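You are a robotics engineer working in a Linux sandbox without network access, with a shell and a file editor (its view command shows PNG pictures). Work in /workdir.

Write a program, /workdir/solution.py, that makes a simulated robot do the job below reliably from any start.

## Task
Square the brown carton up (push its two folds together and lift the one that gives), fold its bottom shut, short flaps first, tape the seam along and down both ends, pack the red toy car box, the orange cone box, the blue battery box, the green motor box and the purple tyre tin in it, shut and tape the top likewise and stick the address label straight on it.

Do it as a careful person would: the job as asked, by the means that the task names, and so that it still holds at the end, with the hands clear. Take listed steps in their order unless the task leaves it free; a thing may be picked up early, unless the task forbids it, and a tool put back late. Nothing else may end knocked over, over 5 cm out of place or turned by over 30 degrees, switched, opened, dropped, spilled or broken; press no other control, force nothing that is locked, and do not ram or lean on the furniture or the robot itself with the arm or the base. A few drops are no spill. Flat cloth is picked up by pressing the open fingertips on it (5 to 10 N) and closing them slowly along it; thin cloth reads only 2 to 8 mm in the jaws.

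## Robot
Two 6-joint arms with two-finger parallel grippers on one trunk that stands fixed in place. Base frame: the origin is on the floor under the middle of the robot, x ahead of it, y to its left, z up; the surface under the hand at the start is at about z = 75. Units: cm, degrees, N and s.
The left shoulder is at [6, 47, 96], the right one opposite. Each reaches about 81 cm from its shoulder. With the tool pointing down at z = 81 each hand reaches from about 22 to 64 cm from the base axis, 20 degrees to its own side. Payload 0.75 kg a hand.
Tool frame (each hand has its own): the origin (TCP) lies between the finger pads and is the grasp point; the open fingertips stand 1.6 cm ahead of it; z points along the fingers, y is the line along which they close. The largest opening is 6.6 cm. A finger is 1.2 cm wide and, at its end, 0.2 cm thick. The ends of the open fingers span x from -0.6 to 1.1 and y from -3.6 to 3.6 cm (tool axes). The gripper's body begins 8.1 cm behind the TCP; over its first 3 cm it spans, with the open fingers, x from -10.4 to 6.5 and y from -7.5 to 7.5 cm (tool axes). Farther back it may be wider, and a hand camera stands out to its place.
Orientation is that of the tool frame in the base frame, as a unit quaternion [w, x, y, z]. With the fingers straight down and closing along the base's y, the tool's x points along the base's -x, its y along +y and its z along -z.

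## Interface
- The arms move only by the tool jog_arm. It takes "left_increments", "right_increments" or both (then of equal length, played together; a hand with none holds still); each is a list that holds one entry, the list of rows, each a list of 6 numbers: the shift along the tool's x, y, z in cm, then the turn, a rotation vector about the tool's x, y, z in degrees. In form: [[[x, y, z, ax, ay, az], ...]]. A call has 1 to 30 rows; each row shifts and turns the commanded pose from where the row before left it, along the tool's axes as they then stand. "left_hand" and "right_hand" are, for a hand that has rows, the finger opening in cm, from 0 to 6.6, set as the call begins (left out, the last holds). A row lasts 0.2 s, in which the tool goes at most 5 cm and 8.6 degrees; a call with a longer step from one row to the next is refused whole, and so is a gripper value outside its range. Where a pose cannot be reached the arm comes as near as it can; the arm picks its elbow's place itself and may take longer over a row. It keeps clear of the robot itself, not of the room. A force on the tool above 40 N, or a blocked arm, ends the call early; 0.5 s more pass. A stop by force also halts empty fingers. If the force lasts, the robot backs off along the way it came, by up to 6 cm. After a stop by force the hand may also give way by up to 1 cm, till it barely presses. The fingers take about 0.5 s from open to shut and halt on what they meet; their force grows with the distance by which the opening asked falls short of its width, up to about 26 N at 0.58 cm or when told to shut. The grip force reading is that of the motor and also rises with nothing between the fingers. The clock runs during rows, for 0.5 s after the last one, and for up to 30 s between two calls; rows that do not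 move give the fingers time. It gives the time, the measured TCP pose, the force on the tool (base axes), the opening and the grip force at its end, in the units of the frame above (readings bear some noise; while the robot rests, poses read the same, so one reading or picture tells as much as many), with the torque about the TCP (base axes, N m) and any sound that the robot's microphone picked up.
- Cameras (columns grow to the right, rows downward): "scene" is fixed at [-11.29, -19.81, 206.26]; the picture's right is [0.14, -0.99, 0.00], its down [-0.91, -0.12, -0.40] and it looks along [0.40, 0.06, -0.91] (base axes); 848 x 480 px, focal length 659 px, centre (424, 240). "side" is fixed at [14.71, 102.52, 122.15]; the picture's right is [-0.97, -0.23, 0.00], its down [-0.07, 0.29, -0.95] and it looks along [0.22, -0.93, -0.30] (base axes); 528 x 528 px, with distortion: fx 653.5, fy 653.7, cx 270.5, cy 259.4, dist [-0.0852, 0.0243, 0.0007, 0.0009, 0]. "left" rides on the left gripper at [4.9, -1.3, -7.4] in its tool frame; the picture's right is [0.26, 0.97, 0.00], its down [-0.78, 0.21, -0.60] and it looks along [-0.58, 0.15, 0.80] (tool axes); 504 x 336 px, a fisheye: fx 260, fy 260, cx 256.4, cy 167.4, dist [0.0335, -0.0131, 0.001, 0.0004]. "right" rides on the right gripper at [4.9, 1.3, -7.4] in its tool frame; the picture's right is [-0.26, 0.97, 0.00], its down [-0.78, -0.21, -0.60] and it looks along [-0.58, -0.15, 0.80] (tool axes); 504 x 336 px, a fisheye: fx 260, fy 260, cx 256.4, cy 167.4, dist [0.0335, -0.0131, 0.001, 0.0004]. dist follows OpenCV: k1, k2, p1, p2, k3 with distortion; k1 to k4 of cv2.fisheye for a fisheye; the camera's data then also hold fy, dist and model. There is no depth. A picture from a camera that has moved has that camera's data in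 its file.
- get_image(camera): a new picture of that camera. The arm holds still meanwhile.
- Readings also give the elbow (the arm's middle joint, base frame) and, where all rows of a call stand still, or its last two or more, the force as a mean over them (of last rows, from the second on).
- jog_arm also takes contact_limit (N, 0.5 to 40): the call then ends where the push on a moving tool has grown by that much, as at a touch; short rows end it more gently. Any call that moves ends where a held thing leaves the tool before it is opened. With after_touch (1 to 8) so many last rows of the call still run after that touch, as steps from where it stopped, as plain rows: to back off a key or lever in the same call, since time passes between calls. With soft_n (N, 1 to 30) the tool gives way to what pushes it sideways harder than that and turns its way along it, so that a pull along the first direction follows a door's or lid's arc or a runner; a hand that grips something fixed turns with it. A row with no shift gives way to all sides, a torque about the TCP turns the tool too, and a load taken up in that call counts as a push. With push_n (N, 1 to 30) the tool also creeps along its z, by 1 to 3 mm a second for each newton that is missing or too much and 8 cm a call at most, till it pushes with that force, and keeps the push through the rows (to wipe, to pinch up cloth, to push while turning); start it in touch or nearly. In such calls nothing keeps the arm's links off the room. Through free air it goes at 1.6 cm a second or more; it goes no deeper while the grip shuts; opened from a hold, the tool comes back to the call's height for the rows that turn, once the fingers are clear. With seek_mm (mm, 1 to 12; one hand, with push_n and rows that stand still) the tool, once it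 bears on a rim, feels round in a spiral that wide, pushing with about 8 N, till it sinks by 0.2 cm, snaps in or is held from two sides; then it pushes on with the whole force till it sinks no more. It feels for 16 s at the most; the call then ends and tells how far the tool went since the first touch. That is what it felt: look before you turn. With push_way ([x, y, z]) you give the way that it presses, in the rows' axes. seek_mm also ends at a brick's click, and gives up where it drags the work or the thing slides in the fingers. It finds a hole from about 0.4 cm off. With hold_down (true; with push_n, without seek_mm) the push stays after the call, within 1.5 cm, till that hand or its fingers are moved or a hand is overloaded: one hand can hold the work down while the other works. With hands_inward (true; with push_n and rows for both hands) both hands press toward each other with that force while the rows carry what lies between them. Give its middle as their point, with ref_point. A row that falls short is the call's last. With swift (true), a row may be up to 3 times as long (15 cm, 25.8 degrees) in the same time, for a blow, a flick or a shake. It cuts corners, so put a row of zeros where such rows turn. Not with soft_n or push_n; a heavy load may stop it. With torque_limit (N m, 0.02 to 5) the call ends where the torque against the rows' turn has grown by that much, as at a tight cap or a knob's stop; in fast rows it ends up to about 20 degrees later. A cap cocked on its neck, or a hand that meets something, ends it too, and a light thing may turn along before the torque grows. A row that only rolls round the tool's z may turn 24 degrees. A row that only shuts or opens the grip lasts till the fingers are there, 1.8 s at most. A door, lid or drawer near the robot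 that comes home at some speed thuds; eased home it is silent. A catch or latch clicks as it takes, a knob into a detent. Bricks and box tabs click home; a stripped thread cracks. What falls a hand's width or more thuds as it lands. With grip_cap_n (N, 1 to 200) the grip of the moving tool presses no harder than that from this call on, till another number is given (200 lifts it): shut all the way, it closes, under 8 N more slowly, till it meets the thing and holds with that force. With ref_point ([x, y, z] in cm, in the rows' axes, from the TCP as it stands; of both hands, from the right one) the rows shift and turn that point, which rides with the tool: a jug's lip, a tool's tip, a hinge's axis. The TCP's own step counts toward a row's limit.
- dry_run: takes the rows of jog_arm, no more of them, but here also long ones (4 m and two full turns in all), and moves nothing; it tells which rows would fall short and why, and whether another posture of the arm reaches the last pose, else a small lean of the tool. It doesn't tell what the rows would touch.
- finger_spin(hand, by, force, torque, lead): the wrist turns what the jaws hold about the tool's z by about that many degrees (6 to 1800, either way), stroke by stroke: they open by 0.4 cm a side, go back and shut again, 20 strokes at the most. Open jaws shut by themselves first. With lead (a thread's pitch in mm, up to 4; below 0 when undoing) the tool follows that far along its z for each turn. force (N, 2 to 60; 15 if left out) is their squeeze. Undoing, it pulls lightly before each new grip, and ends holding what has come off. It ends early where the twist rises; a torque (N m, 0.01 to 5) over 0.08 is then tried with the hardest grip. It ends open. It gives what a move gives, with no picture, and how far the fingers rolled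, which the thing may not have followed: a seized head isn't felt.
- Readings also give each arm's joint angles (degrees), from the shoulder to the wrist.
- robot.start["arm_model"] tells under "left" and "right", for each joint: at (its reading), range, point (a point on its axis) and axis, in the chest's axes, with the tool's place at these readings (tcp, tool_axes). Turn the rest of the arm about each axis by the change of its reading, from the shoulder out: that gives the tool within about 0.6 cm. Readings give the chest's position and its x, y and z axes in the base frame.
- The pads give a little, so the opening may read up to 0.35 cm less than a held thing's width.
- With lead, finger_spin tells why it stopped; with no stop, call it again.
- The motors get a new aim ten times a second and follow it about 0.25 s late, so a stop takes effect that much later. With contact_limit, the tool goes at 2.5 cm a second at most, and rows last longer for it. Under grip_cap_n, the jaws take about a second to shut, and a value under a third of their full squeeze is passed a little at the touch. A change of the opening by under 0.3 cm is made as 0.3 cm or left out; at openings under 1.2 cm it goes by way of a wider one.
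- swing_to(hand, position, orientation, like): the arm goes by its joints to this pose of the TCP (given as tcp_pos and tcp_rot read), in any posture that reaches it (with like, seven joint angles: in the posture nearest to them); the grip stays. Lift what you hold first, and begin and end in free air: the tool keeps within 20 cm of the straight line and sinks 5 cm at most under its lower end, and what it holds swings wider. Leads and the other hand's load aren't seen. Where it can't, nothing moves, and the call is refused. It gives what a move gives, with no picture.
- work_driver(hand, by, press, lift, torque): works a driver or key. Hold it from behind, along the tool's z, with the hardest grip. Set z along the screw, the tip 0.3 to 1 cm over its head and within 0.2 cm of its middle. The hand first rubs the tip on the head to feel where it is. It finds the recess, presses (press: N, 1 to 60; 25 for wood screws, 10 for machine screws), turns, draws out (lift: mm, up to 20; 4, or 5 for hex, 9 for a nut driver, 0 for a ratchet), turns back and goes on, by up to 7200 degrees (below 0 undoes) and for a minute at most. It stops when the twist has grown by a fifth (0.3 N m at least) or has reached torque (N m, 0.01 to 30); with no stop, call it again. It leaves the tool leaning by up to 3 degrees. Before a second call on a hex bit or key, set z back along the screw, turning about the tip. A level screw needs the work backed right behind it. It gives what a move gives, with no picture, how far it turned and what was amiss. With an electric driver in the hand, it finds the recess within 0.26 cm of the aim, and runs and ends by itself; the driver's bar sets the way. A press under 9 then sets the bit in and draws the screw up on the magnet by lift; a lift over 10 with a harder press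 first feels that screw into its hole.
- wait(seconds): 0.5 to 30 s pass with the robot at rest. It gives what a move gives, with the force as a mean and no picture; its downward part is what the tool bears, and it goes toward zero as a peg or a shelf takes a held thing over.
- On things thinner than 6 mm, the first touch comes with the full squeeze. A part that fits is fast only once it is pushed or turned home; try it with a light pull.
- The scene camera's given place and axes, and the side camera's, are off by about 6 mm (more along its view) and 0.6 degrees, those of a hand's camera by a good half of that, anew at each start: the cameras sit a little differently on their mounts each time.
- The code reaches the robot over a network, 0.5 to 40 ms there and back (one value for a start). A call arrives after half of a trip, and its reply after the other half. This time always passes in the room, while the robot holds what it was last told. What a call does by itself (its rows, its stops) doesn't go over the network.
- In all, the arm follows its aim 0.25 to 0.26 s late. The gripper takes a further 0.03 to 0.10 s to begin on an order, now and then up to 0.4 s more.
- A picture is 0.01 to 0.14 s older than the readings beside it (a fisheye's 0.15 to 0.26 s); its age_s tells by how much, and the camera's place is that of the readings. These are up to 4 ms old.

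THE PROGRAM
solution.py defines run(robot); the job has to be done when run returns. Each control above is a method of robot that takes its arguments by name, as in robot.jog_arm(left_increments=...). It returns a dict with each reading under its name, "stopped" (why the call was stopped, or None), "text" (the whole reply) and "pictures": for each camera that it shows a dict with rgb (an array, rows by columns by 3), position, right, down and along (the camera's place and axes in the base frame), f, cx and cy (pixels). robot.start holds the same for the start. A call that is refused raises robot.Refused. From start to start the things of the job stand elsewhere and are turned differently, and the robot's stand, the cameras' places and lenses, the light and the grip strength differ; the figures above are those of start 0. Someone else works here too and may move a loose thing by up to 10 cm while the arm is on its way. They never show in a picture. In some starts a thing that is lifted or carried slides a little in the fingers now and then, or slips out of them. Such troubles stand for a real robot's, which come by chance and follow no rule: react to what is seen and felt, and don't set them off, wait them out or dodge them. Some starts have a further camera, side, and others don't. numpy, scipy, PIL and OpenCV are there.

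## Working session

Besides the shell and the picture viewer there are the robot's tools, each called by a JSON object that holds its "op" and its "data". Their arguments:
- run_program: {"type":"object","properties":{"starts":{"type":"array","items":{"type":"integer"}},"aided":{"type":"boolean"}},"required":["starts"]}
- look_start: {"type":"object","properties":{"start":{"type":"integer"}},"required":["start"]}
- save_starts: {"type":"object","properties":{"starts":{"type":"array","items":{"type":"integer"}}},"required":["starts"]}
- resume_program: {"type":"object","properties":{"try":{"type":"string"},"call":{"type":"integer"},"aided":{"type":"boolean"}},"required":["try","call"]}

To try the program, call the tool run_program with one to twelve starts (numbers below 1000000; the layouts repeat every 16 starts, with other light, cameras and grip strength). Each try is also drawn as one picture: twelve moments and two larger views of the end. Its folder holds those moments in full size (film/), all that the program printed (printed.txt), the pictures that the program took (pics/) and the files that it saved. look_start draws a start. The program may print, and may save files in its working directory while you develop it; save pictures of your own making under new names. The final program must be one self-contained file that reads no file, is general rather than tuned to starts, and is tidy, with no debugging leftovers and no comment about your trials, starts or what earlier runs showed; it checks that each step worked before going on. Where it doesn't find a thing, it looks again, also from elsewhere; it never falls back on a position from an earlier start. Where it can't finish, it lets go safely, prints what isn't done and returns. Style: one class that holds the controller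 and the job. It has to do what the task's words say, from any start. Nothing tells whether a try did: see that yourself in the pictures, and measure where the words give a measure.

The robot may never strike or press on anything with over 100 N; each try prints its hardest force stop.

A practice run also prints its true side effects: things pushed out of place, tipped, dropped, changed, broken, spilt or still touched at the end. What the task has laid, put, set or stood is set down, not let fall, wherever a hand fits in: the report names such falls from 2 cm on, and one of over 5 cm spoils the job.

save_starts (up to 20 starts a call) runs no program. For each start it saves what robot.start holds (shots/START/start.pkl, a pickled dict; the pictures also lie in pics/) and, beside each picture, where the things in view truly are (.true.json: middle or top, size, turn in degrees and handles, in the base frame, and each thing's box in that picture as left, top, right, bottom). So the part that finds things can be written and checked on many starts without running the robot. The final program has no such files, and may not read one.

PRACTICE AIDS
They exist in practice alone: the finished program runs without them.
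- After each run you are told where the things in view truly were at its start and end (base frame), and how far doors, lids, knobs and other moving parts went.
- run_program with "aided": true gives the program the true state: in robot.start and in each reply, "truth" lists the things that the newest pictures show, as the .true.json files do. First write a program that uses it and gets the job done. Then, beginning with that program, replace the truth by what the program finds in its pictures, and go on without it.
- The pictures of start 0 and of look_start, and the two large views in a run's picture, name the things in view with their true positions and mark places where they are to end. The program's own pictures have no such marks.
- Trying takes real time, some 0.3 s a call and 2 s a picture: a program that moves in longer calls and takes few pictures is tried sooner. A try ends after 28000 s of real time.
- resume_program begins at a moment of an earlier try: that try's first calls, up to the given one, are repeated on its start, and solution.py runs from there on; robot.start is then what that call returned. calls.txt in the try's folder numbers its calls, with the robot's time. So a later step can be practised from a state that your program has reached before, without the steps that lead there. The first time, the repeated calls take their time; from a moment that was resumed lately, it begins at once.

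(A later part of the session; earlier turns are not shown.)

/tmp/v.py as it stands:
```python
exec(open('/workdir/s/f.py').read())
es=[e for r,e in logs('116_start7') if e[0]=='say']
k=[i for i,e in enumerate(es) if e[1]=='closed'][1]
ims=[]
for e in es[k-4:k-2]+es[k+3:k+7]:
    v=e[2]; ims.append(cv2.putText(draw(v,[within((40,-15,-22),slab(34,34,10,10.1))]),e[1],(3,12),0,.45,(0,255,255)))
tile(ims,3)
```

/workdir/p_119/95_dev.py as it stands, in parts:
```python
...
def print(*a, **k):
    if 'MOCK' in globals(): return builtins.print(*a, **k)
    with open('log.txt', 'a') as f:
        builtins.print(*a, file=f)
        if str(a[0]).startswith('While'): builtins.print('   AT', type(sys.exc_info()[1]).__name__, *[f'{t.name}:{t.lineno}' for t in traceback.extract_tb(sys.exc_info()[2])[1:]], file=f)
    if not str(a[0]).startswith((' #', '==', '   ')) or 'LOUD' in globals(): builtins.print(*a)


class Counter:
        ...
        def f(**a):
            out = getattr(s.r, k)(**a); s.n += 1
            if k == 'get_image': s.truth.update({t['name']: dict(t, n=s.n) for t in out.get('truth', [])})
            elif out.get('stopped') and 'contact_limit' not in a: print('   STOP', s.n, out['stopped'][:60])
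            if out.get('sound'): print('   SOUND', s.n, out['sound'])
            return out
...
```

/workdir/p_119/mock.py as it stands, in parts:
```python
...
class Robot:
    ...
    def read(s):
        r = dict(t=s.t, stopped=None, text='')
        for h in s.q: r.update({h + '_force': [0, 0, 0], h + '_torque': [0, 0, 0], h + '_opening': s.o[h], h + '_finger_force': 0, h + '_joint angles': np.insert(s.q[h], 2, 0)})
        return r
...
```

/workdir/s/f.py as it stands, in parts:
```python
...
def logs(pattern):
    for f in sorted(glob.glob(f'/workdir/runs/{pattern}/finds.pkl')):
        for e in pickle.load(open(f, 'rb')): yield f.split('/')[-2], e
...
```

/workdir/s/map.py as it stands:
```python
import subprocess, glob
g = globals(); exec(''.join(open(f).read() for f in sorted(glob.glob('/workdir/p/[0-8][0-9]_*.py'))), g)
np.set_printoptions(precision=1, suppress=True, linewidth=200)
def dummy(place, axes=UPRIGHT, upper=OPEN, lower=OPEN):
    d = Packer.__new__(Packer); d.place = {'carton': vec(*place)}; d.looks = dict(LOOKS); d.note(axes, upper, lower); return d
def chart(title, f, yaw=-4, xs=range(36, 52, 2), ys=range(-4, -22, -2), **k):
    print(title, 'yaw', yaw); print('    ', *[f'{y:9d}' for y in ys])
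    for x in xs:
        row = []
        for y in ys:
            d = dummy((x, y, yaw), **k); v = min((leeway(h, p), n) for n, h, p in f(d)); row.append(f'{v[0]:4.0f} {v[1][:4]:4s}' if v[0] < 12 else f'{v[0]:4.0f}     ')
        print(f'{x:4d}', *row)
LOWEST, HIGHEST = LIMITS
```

```bash
cd /workdir; cat p/30_square.py p/45_pack.py p/50_label.py
```

```text
    # ------------------------------------------------------------ the carton's state

    def note(self, axes, upper, lower):
        """Takes the carton to stand with these axes, turned by its heading, and with its flaps at these angles."""
        self.attitude, self.upper, self.lower = axes, upper, lower
        self.looks['carton'] = 'brown', resting(panels(axes, upper, lower))

    def body(self, place=None, axes=None):
        """The pose of the carton's middle, as it is or as it would rest at a place with these axes."""
        middle, level = spot(self.place['carton'] if place is None else place)
        axes = self.attitude if axes is None else axes
        return middle - panels(axes, self.upper, self.lower)[..., 2].min() * Z, level @ axes

    def at(self, along, across, high):
        """The point so far along the carton's seam, across it and above its upper short flaps' hinges."""
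        middle, axes = self.body()
        return middle + axes @ vec(along, across, RIM + high)

    def over_carton(self, place):
        """Whether a place lies within the upright carton's walls."""
        middle, axes = self.body()
        return np.all(np.abs((spot(place)[0] - middle) @ axes)[:2] < (11.3, 7.8))

    def finger(self, point, axes, across=0.0):
        """The pose for a fingertip at such a point, with tool axes given in the carton's."""
        return tip_at(self.at(*point), self.body()[1] @ axes, across)

    def stand_back(self):
        """Takes the hands to where their cameras see the carton from its sides; gives all cameras' pictures."""
        target = spot(self.place['carton'])[0] + 8 * Z
        self.travel(**{hand: easiest(hand, [self.viewpoint(hand, target, pointing(-azimuth * SIDE[hand], dip), 40)
                                            for dip in (42, 55) for azimuth in (90, 105)]) for hand in SIDE},
                    left_hand=6.6, right_hand=6.6)
        return [self.look(name) for name in ('scene', *SIDE)]

    def find_carton(self):
        """Finds the opened carton from above and from its sides; gives the angle between its walls.

        After it has been carried, it may stand as was meant or have fallen back to how it stood before.
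        """
        views = self.stand_back()
        if self.former:
            guises = (self.attitude, self.upper, self.lower), self.former
            found = [match(views, ('brown', resting(panels(*guise))), self.place['carton'], 18, 85) for guise in guises]
            self.say('guises', *[np.append(*result[:2]) for result in found], cams=())
            best = int(found[1][1] > found[0][1])
            self.note(*guises[best])
            self.place['carton'], self.former = found[best][0], None
        views = self.seek('carton', views)
        figures, score, share = fit(views, 'brown', lambda at: within(at, resting(panels(self.attitude, self.upper, self.lower, at[3]))),
                                    np.append(self.place['carton'], 88), vec(0.4, 0.4, 2, 3))
        self.place['carton'] = figures[:3]
        self.say('square', figures, score, share, cams=())
        return figures[3]

    # ------------------------------------------------------------ squaring the carton

    def stop_pose(self, place, along, inward, high, lean=26):
        """The left hand's pose with its shut fingers at the flat carton's left fold."""
        return tip_at(within(place, (along, 19.2 - inward, high + 0.25)), turn(Z, place[2]) @ pointing(-90, 90 - lean, 180))

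    def lift_pose(self, place, along, inward, high, lean=14):
        """The right hand's pose with the pad of its outer finger at the flat carton's right fold."""
        return tip_at(within(place, (along, inward - 18.5, high)), turn(Z, place[2]) @ turn(X, lean) @ DOWN, -3.3)

    def make_room(self):
        """Slides the flat carton to where it lies straight and both its folds can be got at."""
        sheet = block((-12.7, -18.6, 0.5), (12.7, 18.6, 0.5))

        def merit(place):
            hands = [hand_points(self.stop_pose(place, -3, -1, 0.3), 0), hand_points(self.lift_pose(place, -3, -1.5, 0.3))]
            return (3 * min(self.room(np.vstack([within(place, sheet), *hands]), 'carton'), 2) - 0.3 * abs(place[2])
                    - 0.2 * abs(place[0] - near) - max(near - place[0], 0) - 0.1 * abs(place[1] + 17))

        near = max(42, self.place['table'][0] + 13)
        for _ in range(4):
            above = self.viewpoint('right', spot(self.place['tape gun'])[0] - 8 * X, pointing(45, 70), 40)
            self.travel(right=above)
            views = [self.look('scene'), self.look('right')]
            self.seek('tape gun', views)
            self.seek('carton', views)
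            now = self.place['carton']
            best = max((vec(near + x, y, angle) for x in (0, 2) for y in range(-30, -5) for angle in (-8, 0, 8)), key=merit)
            if merit(now) > merit(best) - 1.5:
                return
            press = [tip_at(within(place, (-2, -4, 1)), turn(Z, place[2]) @ DOWN) for place in np.linspace(now, best, 6)]
            self.travel(right=shifted(press[0], 2 * Z), right_hand=6.6)
            sink = -(self.touch('right', press[0]) + 1.0) * Z
            self.move(right=[shifted(pose, sink) for pose in press], step=0.8, angle=3, touching=['right'])
            self.move(right=shifted(press[-1], 5 * Z), step=1)

    def square_up(self):
        """Pushes the two folds together, lifts the right one and takes it over till the walls stand square."""
        for height in (0.8, 0.65, 0.95, 0.5, 0.8):
            self.make_room()
            if self.raise_fold(self.place['carton'], height):
                return
        raise RuntimeError('the carton does not open')

    def raise_fold(self, place, height):
        """One go at it, with the right fingertip so high against its fold; tells whether the carton gave."""
        def left(inward, high, lean=26):
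            return self.stop_pose(place, -3, inward, high + level['left'], lean)

        def right(inward, high, lean=14):
            return self.lift_pose(place, -3, inward, high + level['right'], lean)

        def follow(*angles):
            squeeze = np.interp(angles, (2, 10, 25, 45, 70, 90), (0.5, 2.1, 2.1, 1.2, 0.7, 0.3))
            self.move(left=[left(np.interp(a, (2, 10, 45, 90), (-0.3, 0.6, 0.3, -0.5)), np.interp(a, (60, 78), (-0.3, 3)),
                                 np.interp(a, (60, 82), (26, 36))) for a in angles],
                      right=[right(first + 15 * (1 - cos(a)) + more, height - 0.5 + 15 * sin(a) - np.interp(a, (25, 60), (0, 1.3)),
                                   np.interp(a, (30, 90), (14, 4))) for a, more in zip(angles, squeeze)],
                      step=0.7, touching=SIDE)

        def span():
            return np.linalg.norm(self.tip('left') - self.tip('right', -3.3))

        level = dict.fromkeys(SIDE, 0)
        self.travel(left=left(-1, 4), right=right(-1.5, 4), left_hand=0, right_hand=6.6)
        self.move(left=left(-1, 1.5), right=right(-1.5, 1.5), step=1)
        level['left'], level['right'] = -self.touch('left', left(-1, 0)), -self.touch('right', right(-1.5, 0))
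        self.move(left=left(-0.8, 0), right=right(-1.5, height), step=0.5)
        self.move(left=left(-0.3, -0.3), right=right(-0.6, height), step=0.4, touching=SIDE)
        first = self.touch('right', right(-0.6, height), turn(Z, place[2]) @ Y, 3.5, needed=False) - 0.6
        flat = span()
        self.say('at folds', level, first, flat)
        if first < 2:
            follow(*range(4, 17, 2))
            follow(*range(19, 38, 3))
            self.say('pushed', span() - flat)
        if first >= 2 or not 0.8 < flat - span() < 4.5 or self.lag('right') @ Y > -0.4:
            self.move(left=[left(-0.8, 0)] * 2 + [left(-1, 5)], right=[right(1, 2), right(-1.5, 2), right(-1.5, 5)], step=0.7)
            return False
        follow(*range(40, 62, 3))
        follow(*range(64, 92, 3))
        self.say('arc')
        top = vec(*self.tip('right', 3.3)[:2], TABLE + 15.75 + level['right'])
        self.move(right=pushing(tip_at(top, turn(Z, place[2]) @ turn(X, -4) @ DOWN, 3.3), (0, 3, -19)), angle=2)
        self.move(left=[left(-2, 5, 36), left(-6, 12, 36)], step=1.5)
        self.say('held')
        self.place['carton'] = vec(*within(place, (0, 7.6 + first, 0))[:2], place[2])
        self.note(LYING, OPEN, OPEN)
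        return True

    def lock_square(self):
        """Folds in the left short flap, which keeps the walls square."""
        place = self.place['carton']

        def push(angle, out=0.5):
            point = (-4.65 - 5.5 * cos(angle) - out * sin(angle), 11.3 - 5.5 * sin(angle) + out * cos(angle), 8)
            return tip_at(within(place, point), turn(Z, place[2]) @ pointing(-30, 20))

        self.travel(left=shifted(push(-20), 5 * Y + 4 * Z))
        self.move(left=push(-20))
        self.move(left=[pushing(push(angle), np.interp(angle, (0, 35), (0, 4)) * vec(sin(angle), -cos(angle), 0))
                        for angle in range(-10, 101, 10)], step=1)
        self.say('flap')
        self.move(left=[push(70), push(30, 1.5), shifted(push(-20), 3 * Y + 2 * Z), shifted(push(-20), 5 * Y + 7 * Z)], step=1.5)
        self.move(right=[shifted(self.aim['right'], up * Z) for up in (0, 1, 6)], step=1)
        self.note(LYING, (48, 0, 0, 0), OPEN)


    # ------------------------------------------------------------ packing

    def on_thing(self, name, place, dip, up=0.0, back=0.0, tilt=0.0):
        """The pose round a thing at this place, or so far above and behind; the hand points along the place's heading.

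        With a tilt, hand and thing lean about one of the thing's lower edges.
        """
        (_, width, height), (middle, level) = GOODS[name], spot(place)
        edge, axes = -np.sign(tilt) * width / 2 * Y, level @ turn(X, tilt) @ pointing(0, dip)
        point = edge + turn(X, tilt) @ (vec(3.3 - abs(SLOTS[name][1]), 0, height - 0.3) - edge)
        return middle + level @ point + up * Z - back * axes[:, 2], axes

    def ease(self, hand, name, place, dip):
        """How well the hand can come down round a thing at this place; negative where it cannot."""
        poses = [self.on_thing(name, place, dip, *off) for off in ((0, 0), (1, 10), (8, 0))]
        free = min(leeway(hand, pose) for pose in poses) - 10
        if free < -10:
            return -99
        points = np.vstack([hand_points(pose, min(GOODS[name][1] + 1.6, 6.6)) for pose in poses])
        return min(free, 12, 8 * self.room(points, name, 'tray'))

    def grasps(self, name, place, hands, dips):
        """Ways to take up a thing at this place, as ease, hand, place and dip, the best first."""
        length, width, _ = GOODS[name]
        places = [place + (0, 0, turned) for turned in range(0, 360, 30 if length == width else 180)]
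        return sorted(((self.ease(hand, name, place, dip) - dip / 100, hand, place, dip)
                       for place in places for hand in hands for dip in dips), key=lambda grasp: -grasp[0])

    def holds(self, hand):
        return 2.3 < self.opening(hand) < 6.3

    def pick(self, name, hands, dips):
        """Takes a thing up by its sides, in the best of these ways; gives the hand and its dip."""
        width, before = GOODS[name][1], vec(0, 0, 0)
        for _ in range(4):
            _, hand, place, dip = self.grasps(name, self.place[name], hands, dips)[0]
            self.travel(**{hand: self.on_thing(name, place, dip, 1, 10), hand + '_hand': 6.6})
            if apart(place, before) < 0.8:
                break
            before = place
            self.seek(name, [self.look(hand), self.look('scene')])
        place = max((place + turn(Z, place[2]) @ (side * Y) for side in (0, -0.5, 0.5)),
                    key=lambda place: min(self.ease(hand, name, place, dip), 3))
        self.move(**{hand: self.on_thing(name, place, dip, 0.5, 3.5), hand + '_hand': min(width + 1.8, 6.6)}, step=2)
        self.move(**{hand: self.on_thing(name, place, dip)}, step=1, touching=[hand], contact_limit=22)
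        require(self.lag(hand)[2] < 1, f'the fingers do not get round the {name}')
        self.grip(hand, 0, touching=[hand], grip_cap_n=200)
        self.say('gripped', name, hand, dip, place, self.opening(hand))
        require(self.holds(hand), f'the {name} is not between the fingers')
        point, axes = self.on_thing(name, place, dip)
        self.load[hand] = (within(place, LOOKS[name][1][0]) - point) @ axes
        self.held[hand] = name, lambda: self.put_by(hand, name, dip)
        del self.place[name]
        self.move(**{hand: self.on_thing(name, place, dip, 6)}, step=1.5)
        return hand, dip

    def put(self, hand, name, place, dip, start, over, tilt=0.0):
        """Feels down from a height over a place till the thing rests on what is there, lets it go and rises so high."""
        pose = self.on_thing(name, place, dip, start, tilt=tilt)
        self.move(**{hand: pose}, step=1.5)
        sunk = self.touch(hand, pose, most=start + 1.2, needed=False, firm=0.7)
        self.say('down', name, self.opening(hand), start - sunk)
        require(self.holds(hand), f'the {name} has slipped')
        self.grip(hand, min(self.opening(hand) + 1.2, 6.6), touching=[hand])
        self.load[hand], self.place[name] = np.zeros((0, 3)), place
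        del self.held[hand]
        self.move(**{hand: [self.on_thing(name, place, dip, up, tilt=tilt) for up in (6, over)]}, step=2)

    def put_by(self, hand, name, dip):
        """Sets the thing down on the table, at a place from which the right hand can take it to the carton."""
        def merit(place):
            worst = min(8 * self.room(within(place, block((-4.5, -4, 0.5), (4.5, 4, 0.5))), 'platform'), self.ease(hand, name, place, dip))
            if worst > 0:
                worst = min(worst, max(self.ease('right', name, place + (0, 0, turned), 61) for turned in (0, 180)))
            return min(worst, 9) - 0.1 * apart(place, middle)

        edge = self.place['table'][0]
        middle = vec(max(38, edge + 8), self.place['carton'][1] + 20)
        place = max((vec(*(middle + (x, y)), angle) for x in (-8, -4, 0, 4, 8) for y in (-4, -1, 2, 5) for angle in range(0, 360, 30)
                     if middle[0] + x > edge + 6), key=merit)
        self.say('relay', place, merit(place), cams=())
        self.travel(**{hand: self.on_thing(name, place, dip, 7)})
        self.put(hand, name, place, dip, 2, 7)

    def stow(self, name):
        """Takes a thing to its slot in the carton; the hand leans so that its body keeps clear of the end walls."""
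        self.find_carton()
        self.bring(self.berth())
        self.park('left')
        self.pick(name, ['right'], [61])
        along, across = SLOTS[name]
        slot = vec(*self.at(along, across, 0)[:2], self.place['carton'][2] + 90 * np.sign(across))
        tilt = -6 * np.sign(along * across) * max(abs(along) - 2.8, 0)
        self.travel(right=self.on_thing(name, slot, 61, 20.5, tilt=tilt))
        self.confirm('carton')
        self.put('right', name, slot, 61, 5, 20.5, tilt)
        self.travel(right=self.vantage('right', self.at(0, 0, -8), Z, 32), right_hand=6.6)
        self.seek(name, [self.look('right')], 8, 30)

    def pack(self, name):
        """Puts a thing in the carton with the right hand; where that cannot get at it, it is first set beside the carton."""
        self.park()
        overview = self.look('scene')
        overview['clear'] *= unhidden(overview, [within(self.place['tape gun'], points) for points in BULK['tape gun']])
        for other in GOODS.keys() & self.place.keys() - {name}:
            self.find(other, [overview])
        self.seek(name, [overview], 12, 90)
        if not self.over_carton(self.place[name]):
            if self.grasps(name, self.place[name], ['right'], [61])[0][0] < 3:
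                hand, dip = self.pick(name, SIDE, (61, 75, 90))
                self.put_by(hand, name, dip)
            self.stow(name)
        require(self.over_carton(self.place[name]), f'the {name} is not in the carton')
        del self.place[name]

    # ------------------------------------------------------------ the label

    def pinching(self, place, along, high, dip, back=0.0):
        """The left hand's pose, so far behind a point over a label's place, for a label that dips away from it."""
        axes = spot(place)[1] @ turn(Y, dip) @ pointing(-13, 0, 90)
        return tip_at(within(place, (along, 0, high)) - back * axes[:, 2], axes)

    def take_label(self):
        """Pinches the label's overhang and peels it off the feeder."""
        self.seek('label', [self.look('scene')])
        place = self.place['label']
        self.travel(left=shifted(self.pinching(place, -4.4, 7.9, 18, 6), 3 * Z), left_hand=3.2)
        self.move(left=[self.pinching(place, -4.4, 7.9, 18, back) for back in (4, 0)], step=1)
        self.grip('left', 0, touching=['left'], grip_cap_n=200)
        self.say('pinched', self.opening('left'))
        self.move(left=[self.pinching(place, along, high, dip) for along, high, dip in
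                        ((-4.3, 9.4, 20), (-4, 12, 22), (-2.8, 16, 20), (-3.5, 19.5, 15))], step=0.7)

    def sight_label(self, place, along, high):
        """Where the label would come to lie that the hand holds over this place."""
        def model(at):
            return [within(at, [(along + x, y, high + z) for x, z in ends for y in (-3.8, 3.8)])
                    for ends in zip(curve(at[3]), curve(at[3])[1:])]

        def curve(droop):
            dips = 15 + droop * vec(0, 0.6, 0.9, 1)
            return np.cumsum([(-1.3 * cos(15), 1.3 * sin(15)), *zip(2.85 * cos(dips), -2.85 * sin(dips))], axis=0)

        seen = self.look('scene')
        at, _, share = fit([seen], 'white', model, np.append(place, 25), vec(0.5, 0.5, 3, 5))
        self.say('label', at, at[:3] - place, share)
        require(share > 0.5, 'the label is not in the hand')
        return at[:3]

    def dabbing(self, place, along, across, up=0.0):
        """The right hand's pose with its fingertips pressing on the label at this place, or so far above."""
        pose = tip_at(within(place, (along, across, 10.8 + up)), spot(place)[1] @ pointing(85, 65, 180))
        return pushing(pose, (0 if up else -9) * Z)

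    def lay_label(self):
        """Lays the label along the seam, its far end first, and presses it on before letting it go."""
        self.find('carton', [self.look('scene')])
        goal = vec(*self.at(0, 2.5, 0)[:2], self.place['carton'][2])
        self.move(left=self.pinching(goal, -3.4, 19.5, 15))
        place = 2 * goal - self.sight_label(goal, -3.4, 19.5)
        self.move(left=self.pinching(place, -3.4, 19.5, 15))
        self.travel(right=self.dabbing(goal, 3, -14, 6), right_hand=1.8)
        self.move(left=[self.pinching(place, *where) for where in ((-3.4, 16, 15), (-3.7, 14.5, 15), (-4.1, 13, 15), (-4.2, 12.2, 18))],
                  step=0.5)
        self.say('laid', self.label_truth(), cams=())
        self.move(right=[self.dabbing(goal, 3.9, 0, 3), self.dabbing(goal, 3.9, 0, 0.5), self.dabbing(goal, 3.9, 0),
                         self.dabbing(goal, 3.9, 0, 1.5), self.dabbing(goal, 1, 0, 1.5), self.dabbing(goal, 1, 0)], step=1)
        self.say('pinned', self.label_truth(), cams=())
        self.move(left=[self.pinching(place, -4.2, 12.5, 18)] * 4, left_hand=1.3)
        self.say('opened', self.label_truth(), cams=())
        self.move(left=[self.pinching(place, -7, 12.5, 18), self.pinching(place, -9, 14, 18, 2)], step=0.5)
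        self.say('left', self.label_truth(), cams=())
        self.move(right=self.dabbing(goal, 1, 0, 3), step=1)

    def label_on_carton(self):
        """The label's place on the carton's top, or None."""
        self.park()
        views = [self.look('scene')]
        self.find('carton', views)
        place, _, share = match(views, ('white', [slab(11.4, 7.6, 10.7, 10.9)]), self.place['carton'], 6, 35)
        self.say('on carton', place, place - self.place['carton'], share, self.label_truth(), cams=())
        return place if share > 0.6 and self.over_carton(place) else None

    def stick_label(self):
        """Sticks the label on the carton's top and presses it down all over."""
        if self.label_on_carton() is None:
            self.take_label()
            self.lay_label()
        place = self.label_on_carton()
        require(place is not None, 'the label is not on the carton')
        self.travel(right=self.dabbing(place, 0, 0, 3), right_hand=1.8)
        for along, across in [(along, across) for along in (0, -3.9, 3.9) for across in (0, -2.6, 2.6)]:
            self.move(right=[self.dabbing(place, along, across, up) for up in (2.2, 0, 0, 0, 2.2)], step=1)
        place = self.label_on_carton()
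        require(place is not None and abs(place[2] - self.place['carton'][2]) < 8, 'the label is not straight on the carton')
```

```bash
cd /workdir; ls runs | tail -14; for r in runs/119*; do echo $r; grep -E " down " $r/log.txt | cut -c1-110; done | head -80; grep -h lifted runs/119*190*/log.txt | cut -c1-100
```

```text
118_start173
118_start175
119_start176
119_start177
119_start178
119_start179
119_start181
119_start183
119_start186
119_start187
119_start188
119_start190
119_start191
119_start204
runs/119_start176
 #106 far down l[-0.1 -0.1  0.5] r[ 0.  -0.2 -0.1]  
 #276 down red box 3.82 0.11 l[ 0.1 -0.2  0.7] r[-0.1 -0.2 -0.1]  
 #307 down red box 3.82 1.97 l[-0.   0.3 -0.2] r[0.2 0.5 0.8]  
 #332 down orange box 4.0 -1.2 l[-0.1 -0.1  0.6] r[ 0.3 -0.1 -0.1]  
 #366 down orange box 4.0 0.83 l[ 0.3  0.4 -0.1] r[0.1 0.  0.8]  
 #391 down blue box 2.99 -1.2 l[ 0.  -0.1  0.5] r[-0.   0.2 -0.1]  
 #424 down blue box 2.99 1.15 l[0.1 0.3 0.1] r[0.1 0.3 0.7]  
 #459 down green box 3.42 2.25 l[ 0.4  0.3 -0.1] r[ 0.6 -0.2  1. ]  
 #496 down purple tin 4.75 1.28 l[-0.1  0.2 -0.3] r[ 0.2 -0.2  0.9]  
 #525 far down l[ 0.1 -0.2  0.4] r[-0.1 -0.2 -0. ]  
runs/119_start177
 #102 far down l[-0.1  0.   0.9] r[ 0.1 -0.3 -0.3]  
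 #274 down red box 3.83 -1.2 l[ 0.1 -0.2  0.5] r[ 0.1 -0.1  0.1]  
 #305 down red box 3.83 1.77 l[ 0.1  0.2 -0.2] r[-0.1  0.4  1. ]  
 #330 down orange box 4.0 -0.28 l[ 0.2 -0.2  0.7] r[-0.1 -0.1 -0.2]  
 #363 down orange box 3.99 0.85 l[ 0.1  0.2 -0.2] r[0.1 0.1 0.9]  
 #388 down blue box 2.99 -1.2 l[0.2 0.1 0.4] r[ 0.  -0.1 -0.2]  
 #422 down blue box 2.99 0.35 l[-0.1  0.1 -0.1] r[-0.   0.1  0.8]  
 #447 down green box 3.42 -0.22 l[ 0.1 -0.3  0.8] r[-0.   0.2 -0. ]  
 #541 down green box 3.42 0.36 l[ 0.1  0.3 -0.3] r[0.1 0.2 1. ]  
 #583 down green box 3.42 2.41 l[ 0.   0.4 -0.3] r[ 0.3 -0.2  0.8]  
 #608 down purple tin 4.76 -1.2 l[ 0.1 -0.   0.6] r[ 0.  -0.1 -0.2]  
 #640 down purple tin 4.75 1.33 l[ 0.   0.2 -0.1] r[ 0.3 -0.1  0.9]  
 #679 far down l[ 0.1 -0.1  0.4] r[-0.  -0.1 -0.1]  
runs/119_start178
 #121 far down l[-0.  0.  1.] r[ 0.1 -0.3 -0.4]  
 #294 down red box 3.81 -1.2 l[-0.1 -0.   0.5] r[-0.  -0.2 -0.1]  
 #325 down red box 3.81 1.78 l[-0.   0.2 -0.1] r[0.1 0.4 1. ]  
 #350 down orange box 4.06 -1.2 l[-0.1  0.1  0.4] r[-0.  -0.  -0.1]  
 #380 down orange box 3.99 2.18 l[-0.   0.3 -0.2] r[0.1 0.3 1. ]  
 #405 down blue box 3.01 -1.2 l[ 0.1 -0.   0.5] r[ 0.1 -0.1 -0.1]  
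 #439 down blue box 2.97 0.64 l[-0.   0.2 -0. ] r[0.2 0.4 1. ]  
 #465 down green box 3.43 -1.2 l[-0.  -0.2  0.6] r[ 0.1 -0.1  0. ]  
 #494 down green box 3.43 2.39 l[-0.   0.1 -0.1] r[ 0.2 -0.2  0.8]  
 #520 down purple tin 4.76 -1.2 l[-0.   0.   0.5] r[-0.1  0.  -0.2]  
 #552 down purple tin 4.76 1.34 l[-0.   0.2 -0.1] r[ 0.3 -0.1  0.9]  
 #591 far down l[-0.2 -0.2  0.3] r[-0.1 -0.2 -0.5]  
runs/119_start179
 #102 far down l[-0.3 -0.2  1.1] r[ 0.3 -0.3 -0.7]  
runs/119_start181
 #101 far down l[-0.2 -0.1  0.6] r[ 0.2 -0.2 -0.2]  
 #272 down red box 3.85 -1.2 l[0.  0.1 0.3] r[ 0.1 -0.1  0.1]  
 #302 down red box 3.85 2.0 l[ 0.1  0.1 -0.1] r[0.1 0.3 0.8]  
 #327 down orange box 4.03 -1.2 l[-0.  -0.1  0.4] r[-0.1 -0.  -0.1]  
 #361 down orange box 4.03 0.61 l[ 0.   0.2 -0.1] r[0.1 0.1 1. ]  
 #386 down blue box 3.01 -1.2 l[-0.  -0.   0.4] r[-0.  -0.  -0.1]  
 #418 down blue box 3.01 1.17 l[ 0.1  0.3 -0.1] r[0.2 0.2 0.8]  
 #443 down green box 3.46 -1.2 l[ 0.  -0.1  0.5] r[ 0.2  0.1 -0.1]  
 #472 down green box 3.46 2.32 l[-0.   0.2 -0.1] r[ 0.5 -0.3  0.7]  
 #509 down purple tin 4.72 1.24 l[ 0.1  0.3 -0. ] r[ 0.3 -0.1  0.8]  
 #548 far down l[-0.1 -0.2  0.2] r[ 0.1 -0.2 -0.3]  
runs/119_start183
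 #104 far down l[-0.1  0.1  0.4] r[ 0.  -0.2 -0.3]  
 #276 down red box 3.81 -1.2 l[-0.1 -0.1  0.5] r[-0.  -0.3 -0.3]  
 #313 down red box 3.84 0.84 l[-0.   0.3 -0. ] r[0.2 0.  0.8]  
 #338 down orange box 3.99 -1.2 l[-0.  -0.1  0.4] r[ 0.2 -0.1 -0.3]  
 #372 down orange box 3.99 0.46 l[-0.1  0.4 -0.2] r[0.1 0.1 0.9]  
 #397 down blue box 3.0 -1.2 l[ 0.  -0.1  0.5] r[-0.  -0.1 -0. ]  
 #431 down blue box 3.0 0.48 l[ 0.1  0.2 -0.2] r[0.  0.2 0.9]  
 #456 down green box 3.42 -1.2 l[-0.1 -0.1  0.2] r[-0.1 -0.2  0.1]  
 #486 down green box 3.42 2.15 l[-0.2  0.  -0.3] r[ 0.5 -0.2  0.9]  
 #511 down purple tin 4.77 -1.2 l[-0.  -0.1  0.6] r[ 0.1 -0.  -0.3]  
 #543 down purple tin 4.74 1.21 l[-0.   0.6 -0.1] r[ 0.3 -0.2  0.8]  
 #572 far down l[-0.2 -0.2  0.3] r[ 0.  -0.3 -0. ]  
runs/119_start186
 #101 far down l[-0.3 -0.2  1.2] r[ 0.3 -0.4 -0.3]  
 #419 down red box 3.85 -1.2 l[-0.1 -0.   0.5] r[ 0.1 -0.2  0.1]  
 #449 down red box 3.85 2.0 l[ 0.1  0.1 -0.1] r[-0.1  0.5  0.8]  
 #474 down orange box 4.03 -1.2 l[ 0.  -0.   0.5] r[ 0.1 -0.  -0.1]  
 #508 down orange box 4.03 0.63 l[ 0.   0.3 -0.3] r[0.2 0.3 1. ]  
 #533 down blue box 3.01 -1.2 l[ 0.  -0.   0.6] r[-0.  -0.1 -0.2]  
 #565 down blue box 3.01 1.27 l[ 0.1  0.1 -0. ] r[0.  0.4 0.9]  
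 #590 down green box 3.46 -1.2 l[ 0.1 -0.1  0.6] r[-0.   0.  -0.2]  
 #619 down green box 3.46 2.5 l[ 0.1  0.2 -0.1] r[ 0.5 -0.1  0.9]  
 #668 down purple tin 4.72 -1.2 l[0.1 0.  0.5] r[-0.   0.1  0.1]  
 #700 down purple tin 4.76 1.33 l[ 0.1  0.3 -0.1] r[ 0.3 -0.1  0.9]  
 #739 far down l[-0.2 -0.3  0.4] r[ 0.1 -0.1 -0. ]  
runs/119_start187
 #95 far down l[-0.9 -0.7  2.3] r[ 0.4 -0.4  0. ]  
 #174 lifted 1.94 l[-0.2  0.2 -0.5] r[ 0.2 -0.  -0.4]  
 #250 lifted 2.19 l[ 0.1  0.1 -0.5] r[ 0.  -0.2 -0.3]  
```

```bash
cd /workdir; cat s/g21.py; cat s/g20.py; cat p/b; cat p/mock.py | head -60
```

```text
import re,glob,sys
for f in sorted(glob.glob(f'/workdir/runs/{sys.argv[1]}/log.txt')):
    L=open(f).read().split('\n'); cur=[]; tapes=[]; k=0; far=False
    for l in L:
        if l.startswith('== '): k=0
        if ' lifted ' in l: cur=[]; tapes=[]; k+=1; far=False
        m=re.search(r'pressed.*roller\[([^]]*)\] lean \[([^]]*)\] swing ([-0-9.]+) off\[([^]]*)\]',l)
        if m:
            r=list(map(float,m[1].split()))
            if r[0]<-10: cur.append(f"{r[0]:.1f} y{r[1]:+.1f} z{r[2]:+.1f} lean{m[2].split()[1]:>5} sw{m[3]}"); tapes=[]
            else: far=True
        m=re.search(r' tape ([-0-9.]+) ([-0-9.]+)',l)
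        if m and cur:
            tapes.append((m[1],m[2]))
            if len(tapes)==3: print(f.split('/')[-2][-3:],k,'F' if far else ' ',' | '.join(cur),'->',*tapes[2]); cur=[]
import sys
exec(open('/workdir/s/f.py').read())
rows=[]
import collections
R=collections.defaultdict(list)
for run,e in logs(sys.argv[1]):
    if e[0]=='tape': R[run].append(e)
for run,es in R.items():
    # last three full checks = final state of the top
    ims=[]
    full=[e for e in es]
    for e in full[-3:]:
        im=np.clip(e[1].astype('float32')*(150/np.percentile(e[1],80)),0,255).astype('uint8')
        im=cv2.resize(im,None,fx=0.8,fy=0.8)
        ims.append(im)
    row=np.hstack(ims); cv2.putText(row,run[-3:],(2,12),0,0.45,(255,255,0),1); rows.append(row)
w=max(r.shape[1] for r in rows); rows=[np.pad(r,((0,3),(0,w-r.shape[1]+4),(0,0))) for r in rows]
while len(rows)%3: rows.append(rows[0]*0)
out=np.vstack([np.hstack(rows[i:i+3]) for i in range(0,len(rows),3)])
cv2.imwrite('/workdir/v/a.png',out[...,::-1])
#!/bin/bash
# b [STEP] : build the dev solution
cd /workdir; cat p/[0-9][0-9]_*.py > solution.py; echo "VERBOSE = ${V:-1}" >> solution.py
[ -n "$1" ] && echo "STEP = $1" >> solution.py
python -m pyflakes solution.py 2>/dev/null | grep -v "STEP"; true
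"""mock.py [-v] [starts]: ideal kinematics, no world; per stage: least joint leeway, arm gap, room to things"""
import pickle, sys, os, collections
from scipy.spatial import cKDTree
import numpy as np
class Robot:
    def __init__(s, start, g):
        s.g = g; s.Refused = OSError; s.st = start; s.start = pickle.load(open(f'/workdir/shots/{start % 16}/start.pkl', 'rb')); s.t = 0; s.stage = ''
        s.q = {h: np.delete(g['vec'](*s.start[h + '_joint angles']), 2) for h in g['SIDE']}
        s.c = {h: g['forward'](h, s.q[h] + g['lead'](h, s.q[h], 0)) for h in s.q}; s.o = {h: 6.6 for h in s.q}; s.w = {h: 0 for h in s.q}
        s.worst = collections.defaultdict(lambda: dict(lim=(99,), arms=(99,), room=(99,), speed=(99,)))
    def prepare(s, d):
        s.d = d; d.place.update(pickle.load(open('/workdir/s/places.pkl', 'rb'))[s.st % 16]); s.stage = 'park'; d.park()
    def read(s):
        r = dict(t=s.t, stopped=None, text='')
        for h in s.q: r.update({h + '_force': [0, 0, 0], h + '_torque': [0, 0, 0], h + '_opening': s.o[h], h + '_finger_force': 0, h + '_joint angles': np.insert(s.q[h], 2, 0)})
        return r
    def note(s, k, v, *a):
        if v < s.worst[s.stage][k][0]: s.worst[s.stage][k] = (round(float(v), 1), *a)
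    def pts(s, h):
        pose, J, _ = s.g['links'](h, s.q[h]); return np.vstack([s.g['hand_points'](pose, s.o[h]), s.d.load[h] @ pose[1].T + pose[0]]), np.vstack([np.linspace(J[1], J[2], 12), np.linspace(J[2], J[3], 12)])
    def jog_arm(s, **k):
        g = s.g; n = max(len(k.get(h + '_increments', [[]])[0]) for h in s.q); assert 1 <= n <= 30
        for h in s.q: s.o[h] = k.get(h + '_hand', s.o[h])
        ln = next(f.f_lineno for f in iter(lambda f=[sys._getframe()]: f.__setitem__(0, f[0].f_back) or f[0], None) if f.f_code.co_name not in ('f', 'send', 'go', 'move', 'travel', 'grip', 'touch', 'put', 'park', 'stand_back', '_touch', '<lambda>'))
        for i in range(n if k.get('contact_limit', 99) > 20 else (n + 1) // 2):
            for h in s.q:
                if h + '_increments' not in k: continue
                r = np.array(k[h + '_increments'][0][i]); assert np.linalg.norm(r[:3]) <= 5 and np.linalg.norm(r[3:]) <= 8.6
                p, R = s.c[h]; s.c[h] = (p + R @ r[:3], R @ g['spin'](r[3:])); q = g['inverse'](h, s.c[h])
                if q is None: s.note('lim', -99, h[0], ln); continue
                q0 = s.q[h]; s.w[h] = np.clip(s.w[h] + (q - g['lead'](h, q, s.w[h]) - s.q[h]) / .1, -1, 1); s.q[h] = q - g['lead'](h, q, s.w[h])
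                qq = q.copy(); qq[4] = abs(q[4]); m = np.minimum(qq - g['LIMITS'][0], g['LIMITS'][1] - qq); s.note('lim', m.min(), h[0], int(m.argmin()), ln); s.note('speed', -np.abs(s.q[h] - q0).max(), h[0], ln)
                if i % 2 == 0 or i == n - 1:
                    P, A = s.pts(h); P = P[np.linalg.norm(P - s.c[h][0], axis=1) > 5.5]
                    ign = ['carton'] + getattr(s.d, 'handled', []); v = min(s.d.room(P, *ign), P[:, 2].min() - 75, s.d.room(A[6:], *ign) - 3)
                    if v < s.worst[s.stage]['room'][0]: s.note('room', v, h[0], ln, min([(P[:, 2].min() - 75, 'top')] + [(min(s.d.room(P, *(set(s.d.place) - {n})), s.d.room(A[6:], *(set(s.d.place) - {n})) - 3), n[:4]) for n in s.d.place if n not in ign])[1])
            if i % 2 == 0 or i == n - 1:
                a, b = [s.pts(h) for h in s.q]
                s.note('arms', min(cKDTree(a[0]).query(b[0])[0].min(), cKDTree(a[0]).query(b[1])[0].min() - 3.5, cKDTree(b[0]).query(a[1])[0].min() - 3.5), ln)
        s.t += .2 * n + .5; r = s.read(); r['stopped'] = 'touch' if k.get('contact_limit', 99) < 20 else None; return r
    def swing_to(s, hand, position, orientation, like):
        g = s.g; s.q[hand] = np.delete(like, 2); s.c[hand] = (np.array(position), g['Rotation'].from_quat(np.roll(orientation, -1)).as_matrix()); return s.read()
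    def get_image(s, camera): return dict(pictures={camera: dict(s.start['pictures'][camera], rgb=np.zeros((8, 8, 3)))})
    def wait(s, seconds): s.t += seconds; return s.read()
def one(st):
    g = {'MOCK': 1}; exec(compile(open('/workdir/solution.py').read(), 'solution', 'exec'), g); exec(open('/workdir/p/mockpatch.py').read(), g)
    g['print'] = lambda *a, **k: print(st, *a, flush=True); r = Robot(st, g); g['run'](r); return dict(r.worst), r.t
if __name__ == '__main__':
    from multiprocessing import Pool
    os.chdir('/tmp'); sts = list(map(int, sys.argv[1:] or range(16))); R = Pool(2).map(one, sts)
    for stage in list(dict.fromkeys(k for w, _ in R for k in w))[-int(os.environ.get('N', 0)):]:
        print(f'{stage:14s}', *[f"{k}={min((w[stage][k], st) for (w, _), st in zip(R, sts) if stage in w)}".replace("'", '').replace(' ', '') for k in ('lim', 'arms', 'room', 'speed')])
    print('time', round(max(t for _, t in R)))
```

```bash
cd /workdir; cat > s/g23.py <<'E'
import sys
exec(open('/workdir/s/f.py').read())
import collections
R=collections.defaultdict(list)
for pat in sys.argv[1:]:
  for run,e in logs(pat):
    if e[0]=='tape': R[run].append(e)
W=[];S=[]
for run,es in R.items():
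    for e in es:
        l=e[2]
        if l.min()>0.2: (W if len(l)<30 else S).append((round(float(l.min()/np.median(l)),2),round(float(l.min()),2),run[-3:],e))
W.sort(key=lambda w:w[0]); S.sort(key=lambda w:w[0])
print('walls',len(W),[w[:3] for w in W[:28]])
print('seams',len(S),[w[:3] for w in S[:12]])
ims=[]
for w in W[:28]:
    im=w[3][1]; im=np.clip(im.astype('float32')*(150/np.percentile(im,80)),0,255).astype('uint8'); im=cv2.resize(im,None,fx=1.4,fy=1.4); cv2.putText(im,f'{w[0]} {w[2]}',(2,12),0,0.45,(255,255,0),1); ims.append(np.pad(im,((0,3),(0,3),(0,0))))
cv2.imwrite('/workdir/v/a.png',np.vstack([np.hstack(ims[i:i+7]) for i in range(0,28,7)])[...,::-1])
E
python s/g23.py '118*' '119*'
```

```text
walls 194 [(0.52, 0.46, '187'), (0.53, 0.47, '162'), (0.53, 0.42, '168'), (0.54, 0.36, '181'), (0.76, 0.61, '172'), (0.84, 0.46, '162'), (0.85, 0.74, '166'), (0.85, 0.32, '190'), (0.86, 0.62, '165'), (0.86, 0.44, '172'), (0.87, 0.62, '160'), (0.87, 0.63, '160'), (0.87, 0.68, '176'), (0.88, 0.63, '160'), (0.88, 0.6, '181'), (0.89, 0.77, '164'), (0.89, 0.55, '166'), (0.89, 0.61, '169'), (0.89, 0.48, '172'), (0.89, 0.45, '172'), (0.89, 0.78, '186'), (0.89, 0.41, '204'), (0.9, 0.46, '169'), (0.9, 0.47, '169'), (0.9, 0.46, '172'), (0.91, 0.64, '165'), (0.91, 0.44, '166'), (0.91, 0.47, '169')]
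seams 101 [(0.36, 0.28, '186'), (0.65, 0.47, '190'), (0.78, 0.6, '165'), (0.79, 0.59, '165'), (0.79, 0.6, '165'), (0.8, 0.59, '165'), (0.81, 0.59, '165'), (0.83, 0.64, '186'), (0.83, 0.66, '186'), (0.83, 0.66, '186'), (0.83, 0.66, '186'), (0.83, 0.67, '186')]Traceback (most recent call last):
  File "/workdir/s/g23.py", line 19, in <module>
    cv2.imwrite('/workdir/v/a.png',np.vstack([np.hstack(ims[i:i+7]) for i in range(0,28,7)])[...,::-1])
                                   ~~~~~~~~~^^^^^^^^^^^^^^^^^^^^^^^^^^^^^^^^^^^^^^^^^^^^^^^^
    return _nx.concatenate(arrs, 0, dtype=dtype, casting=casting)
           ~~~~~~~~~~~~~~~^^^^^^^^^^^^^^^^^^^^^^^^^^^^^^^^^^^^^^^
ValueError: all the input array dimensions except for the concatenation axis must match exactly, but along dimension 1, the array at index 0 has size 837 and the array at index 1 has size 854
```

View /workdir/v/a.png

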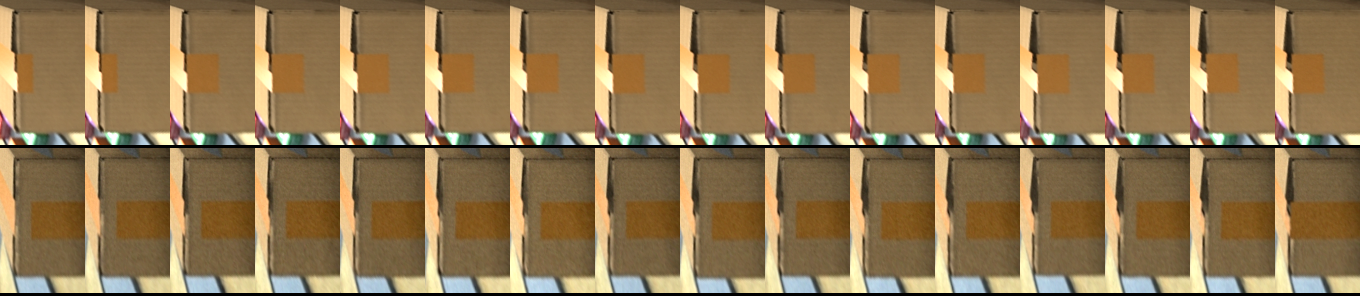

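```bash
cd /workdir; python - <<'E'
s=open('s/g23.py').read()
s=s.replace("for w in W[:28]:","for w in W[:7]+S[:3]:").replace("cv2.imwrite('/workdir/v/a.png',np.vstack([np.hstack(ims[i:i+7]) for i in range(0,28,7)])[...,::-1])","cv2.imwrite('/workdir/v/a.png',np.hstack(ims)[...,::-1])")
open('s/g23.py','w').write(s)
E
python s/g23.py '118*' '119*' >/dev/null
```

```text
(no output)
```

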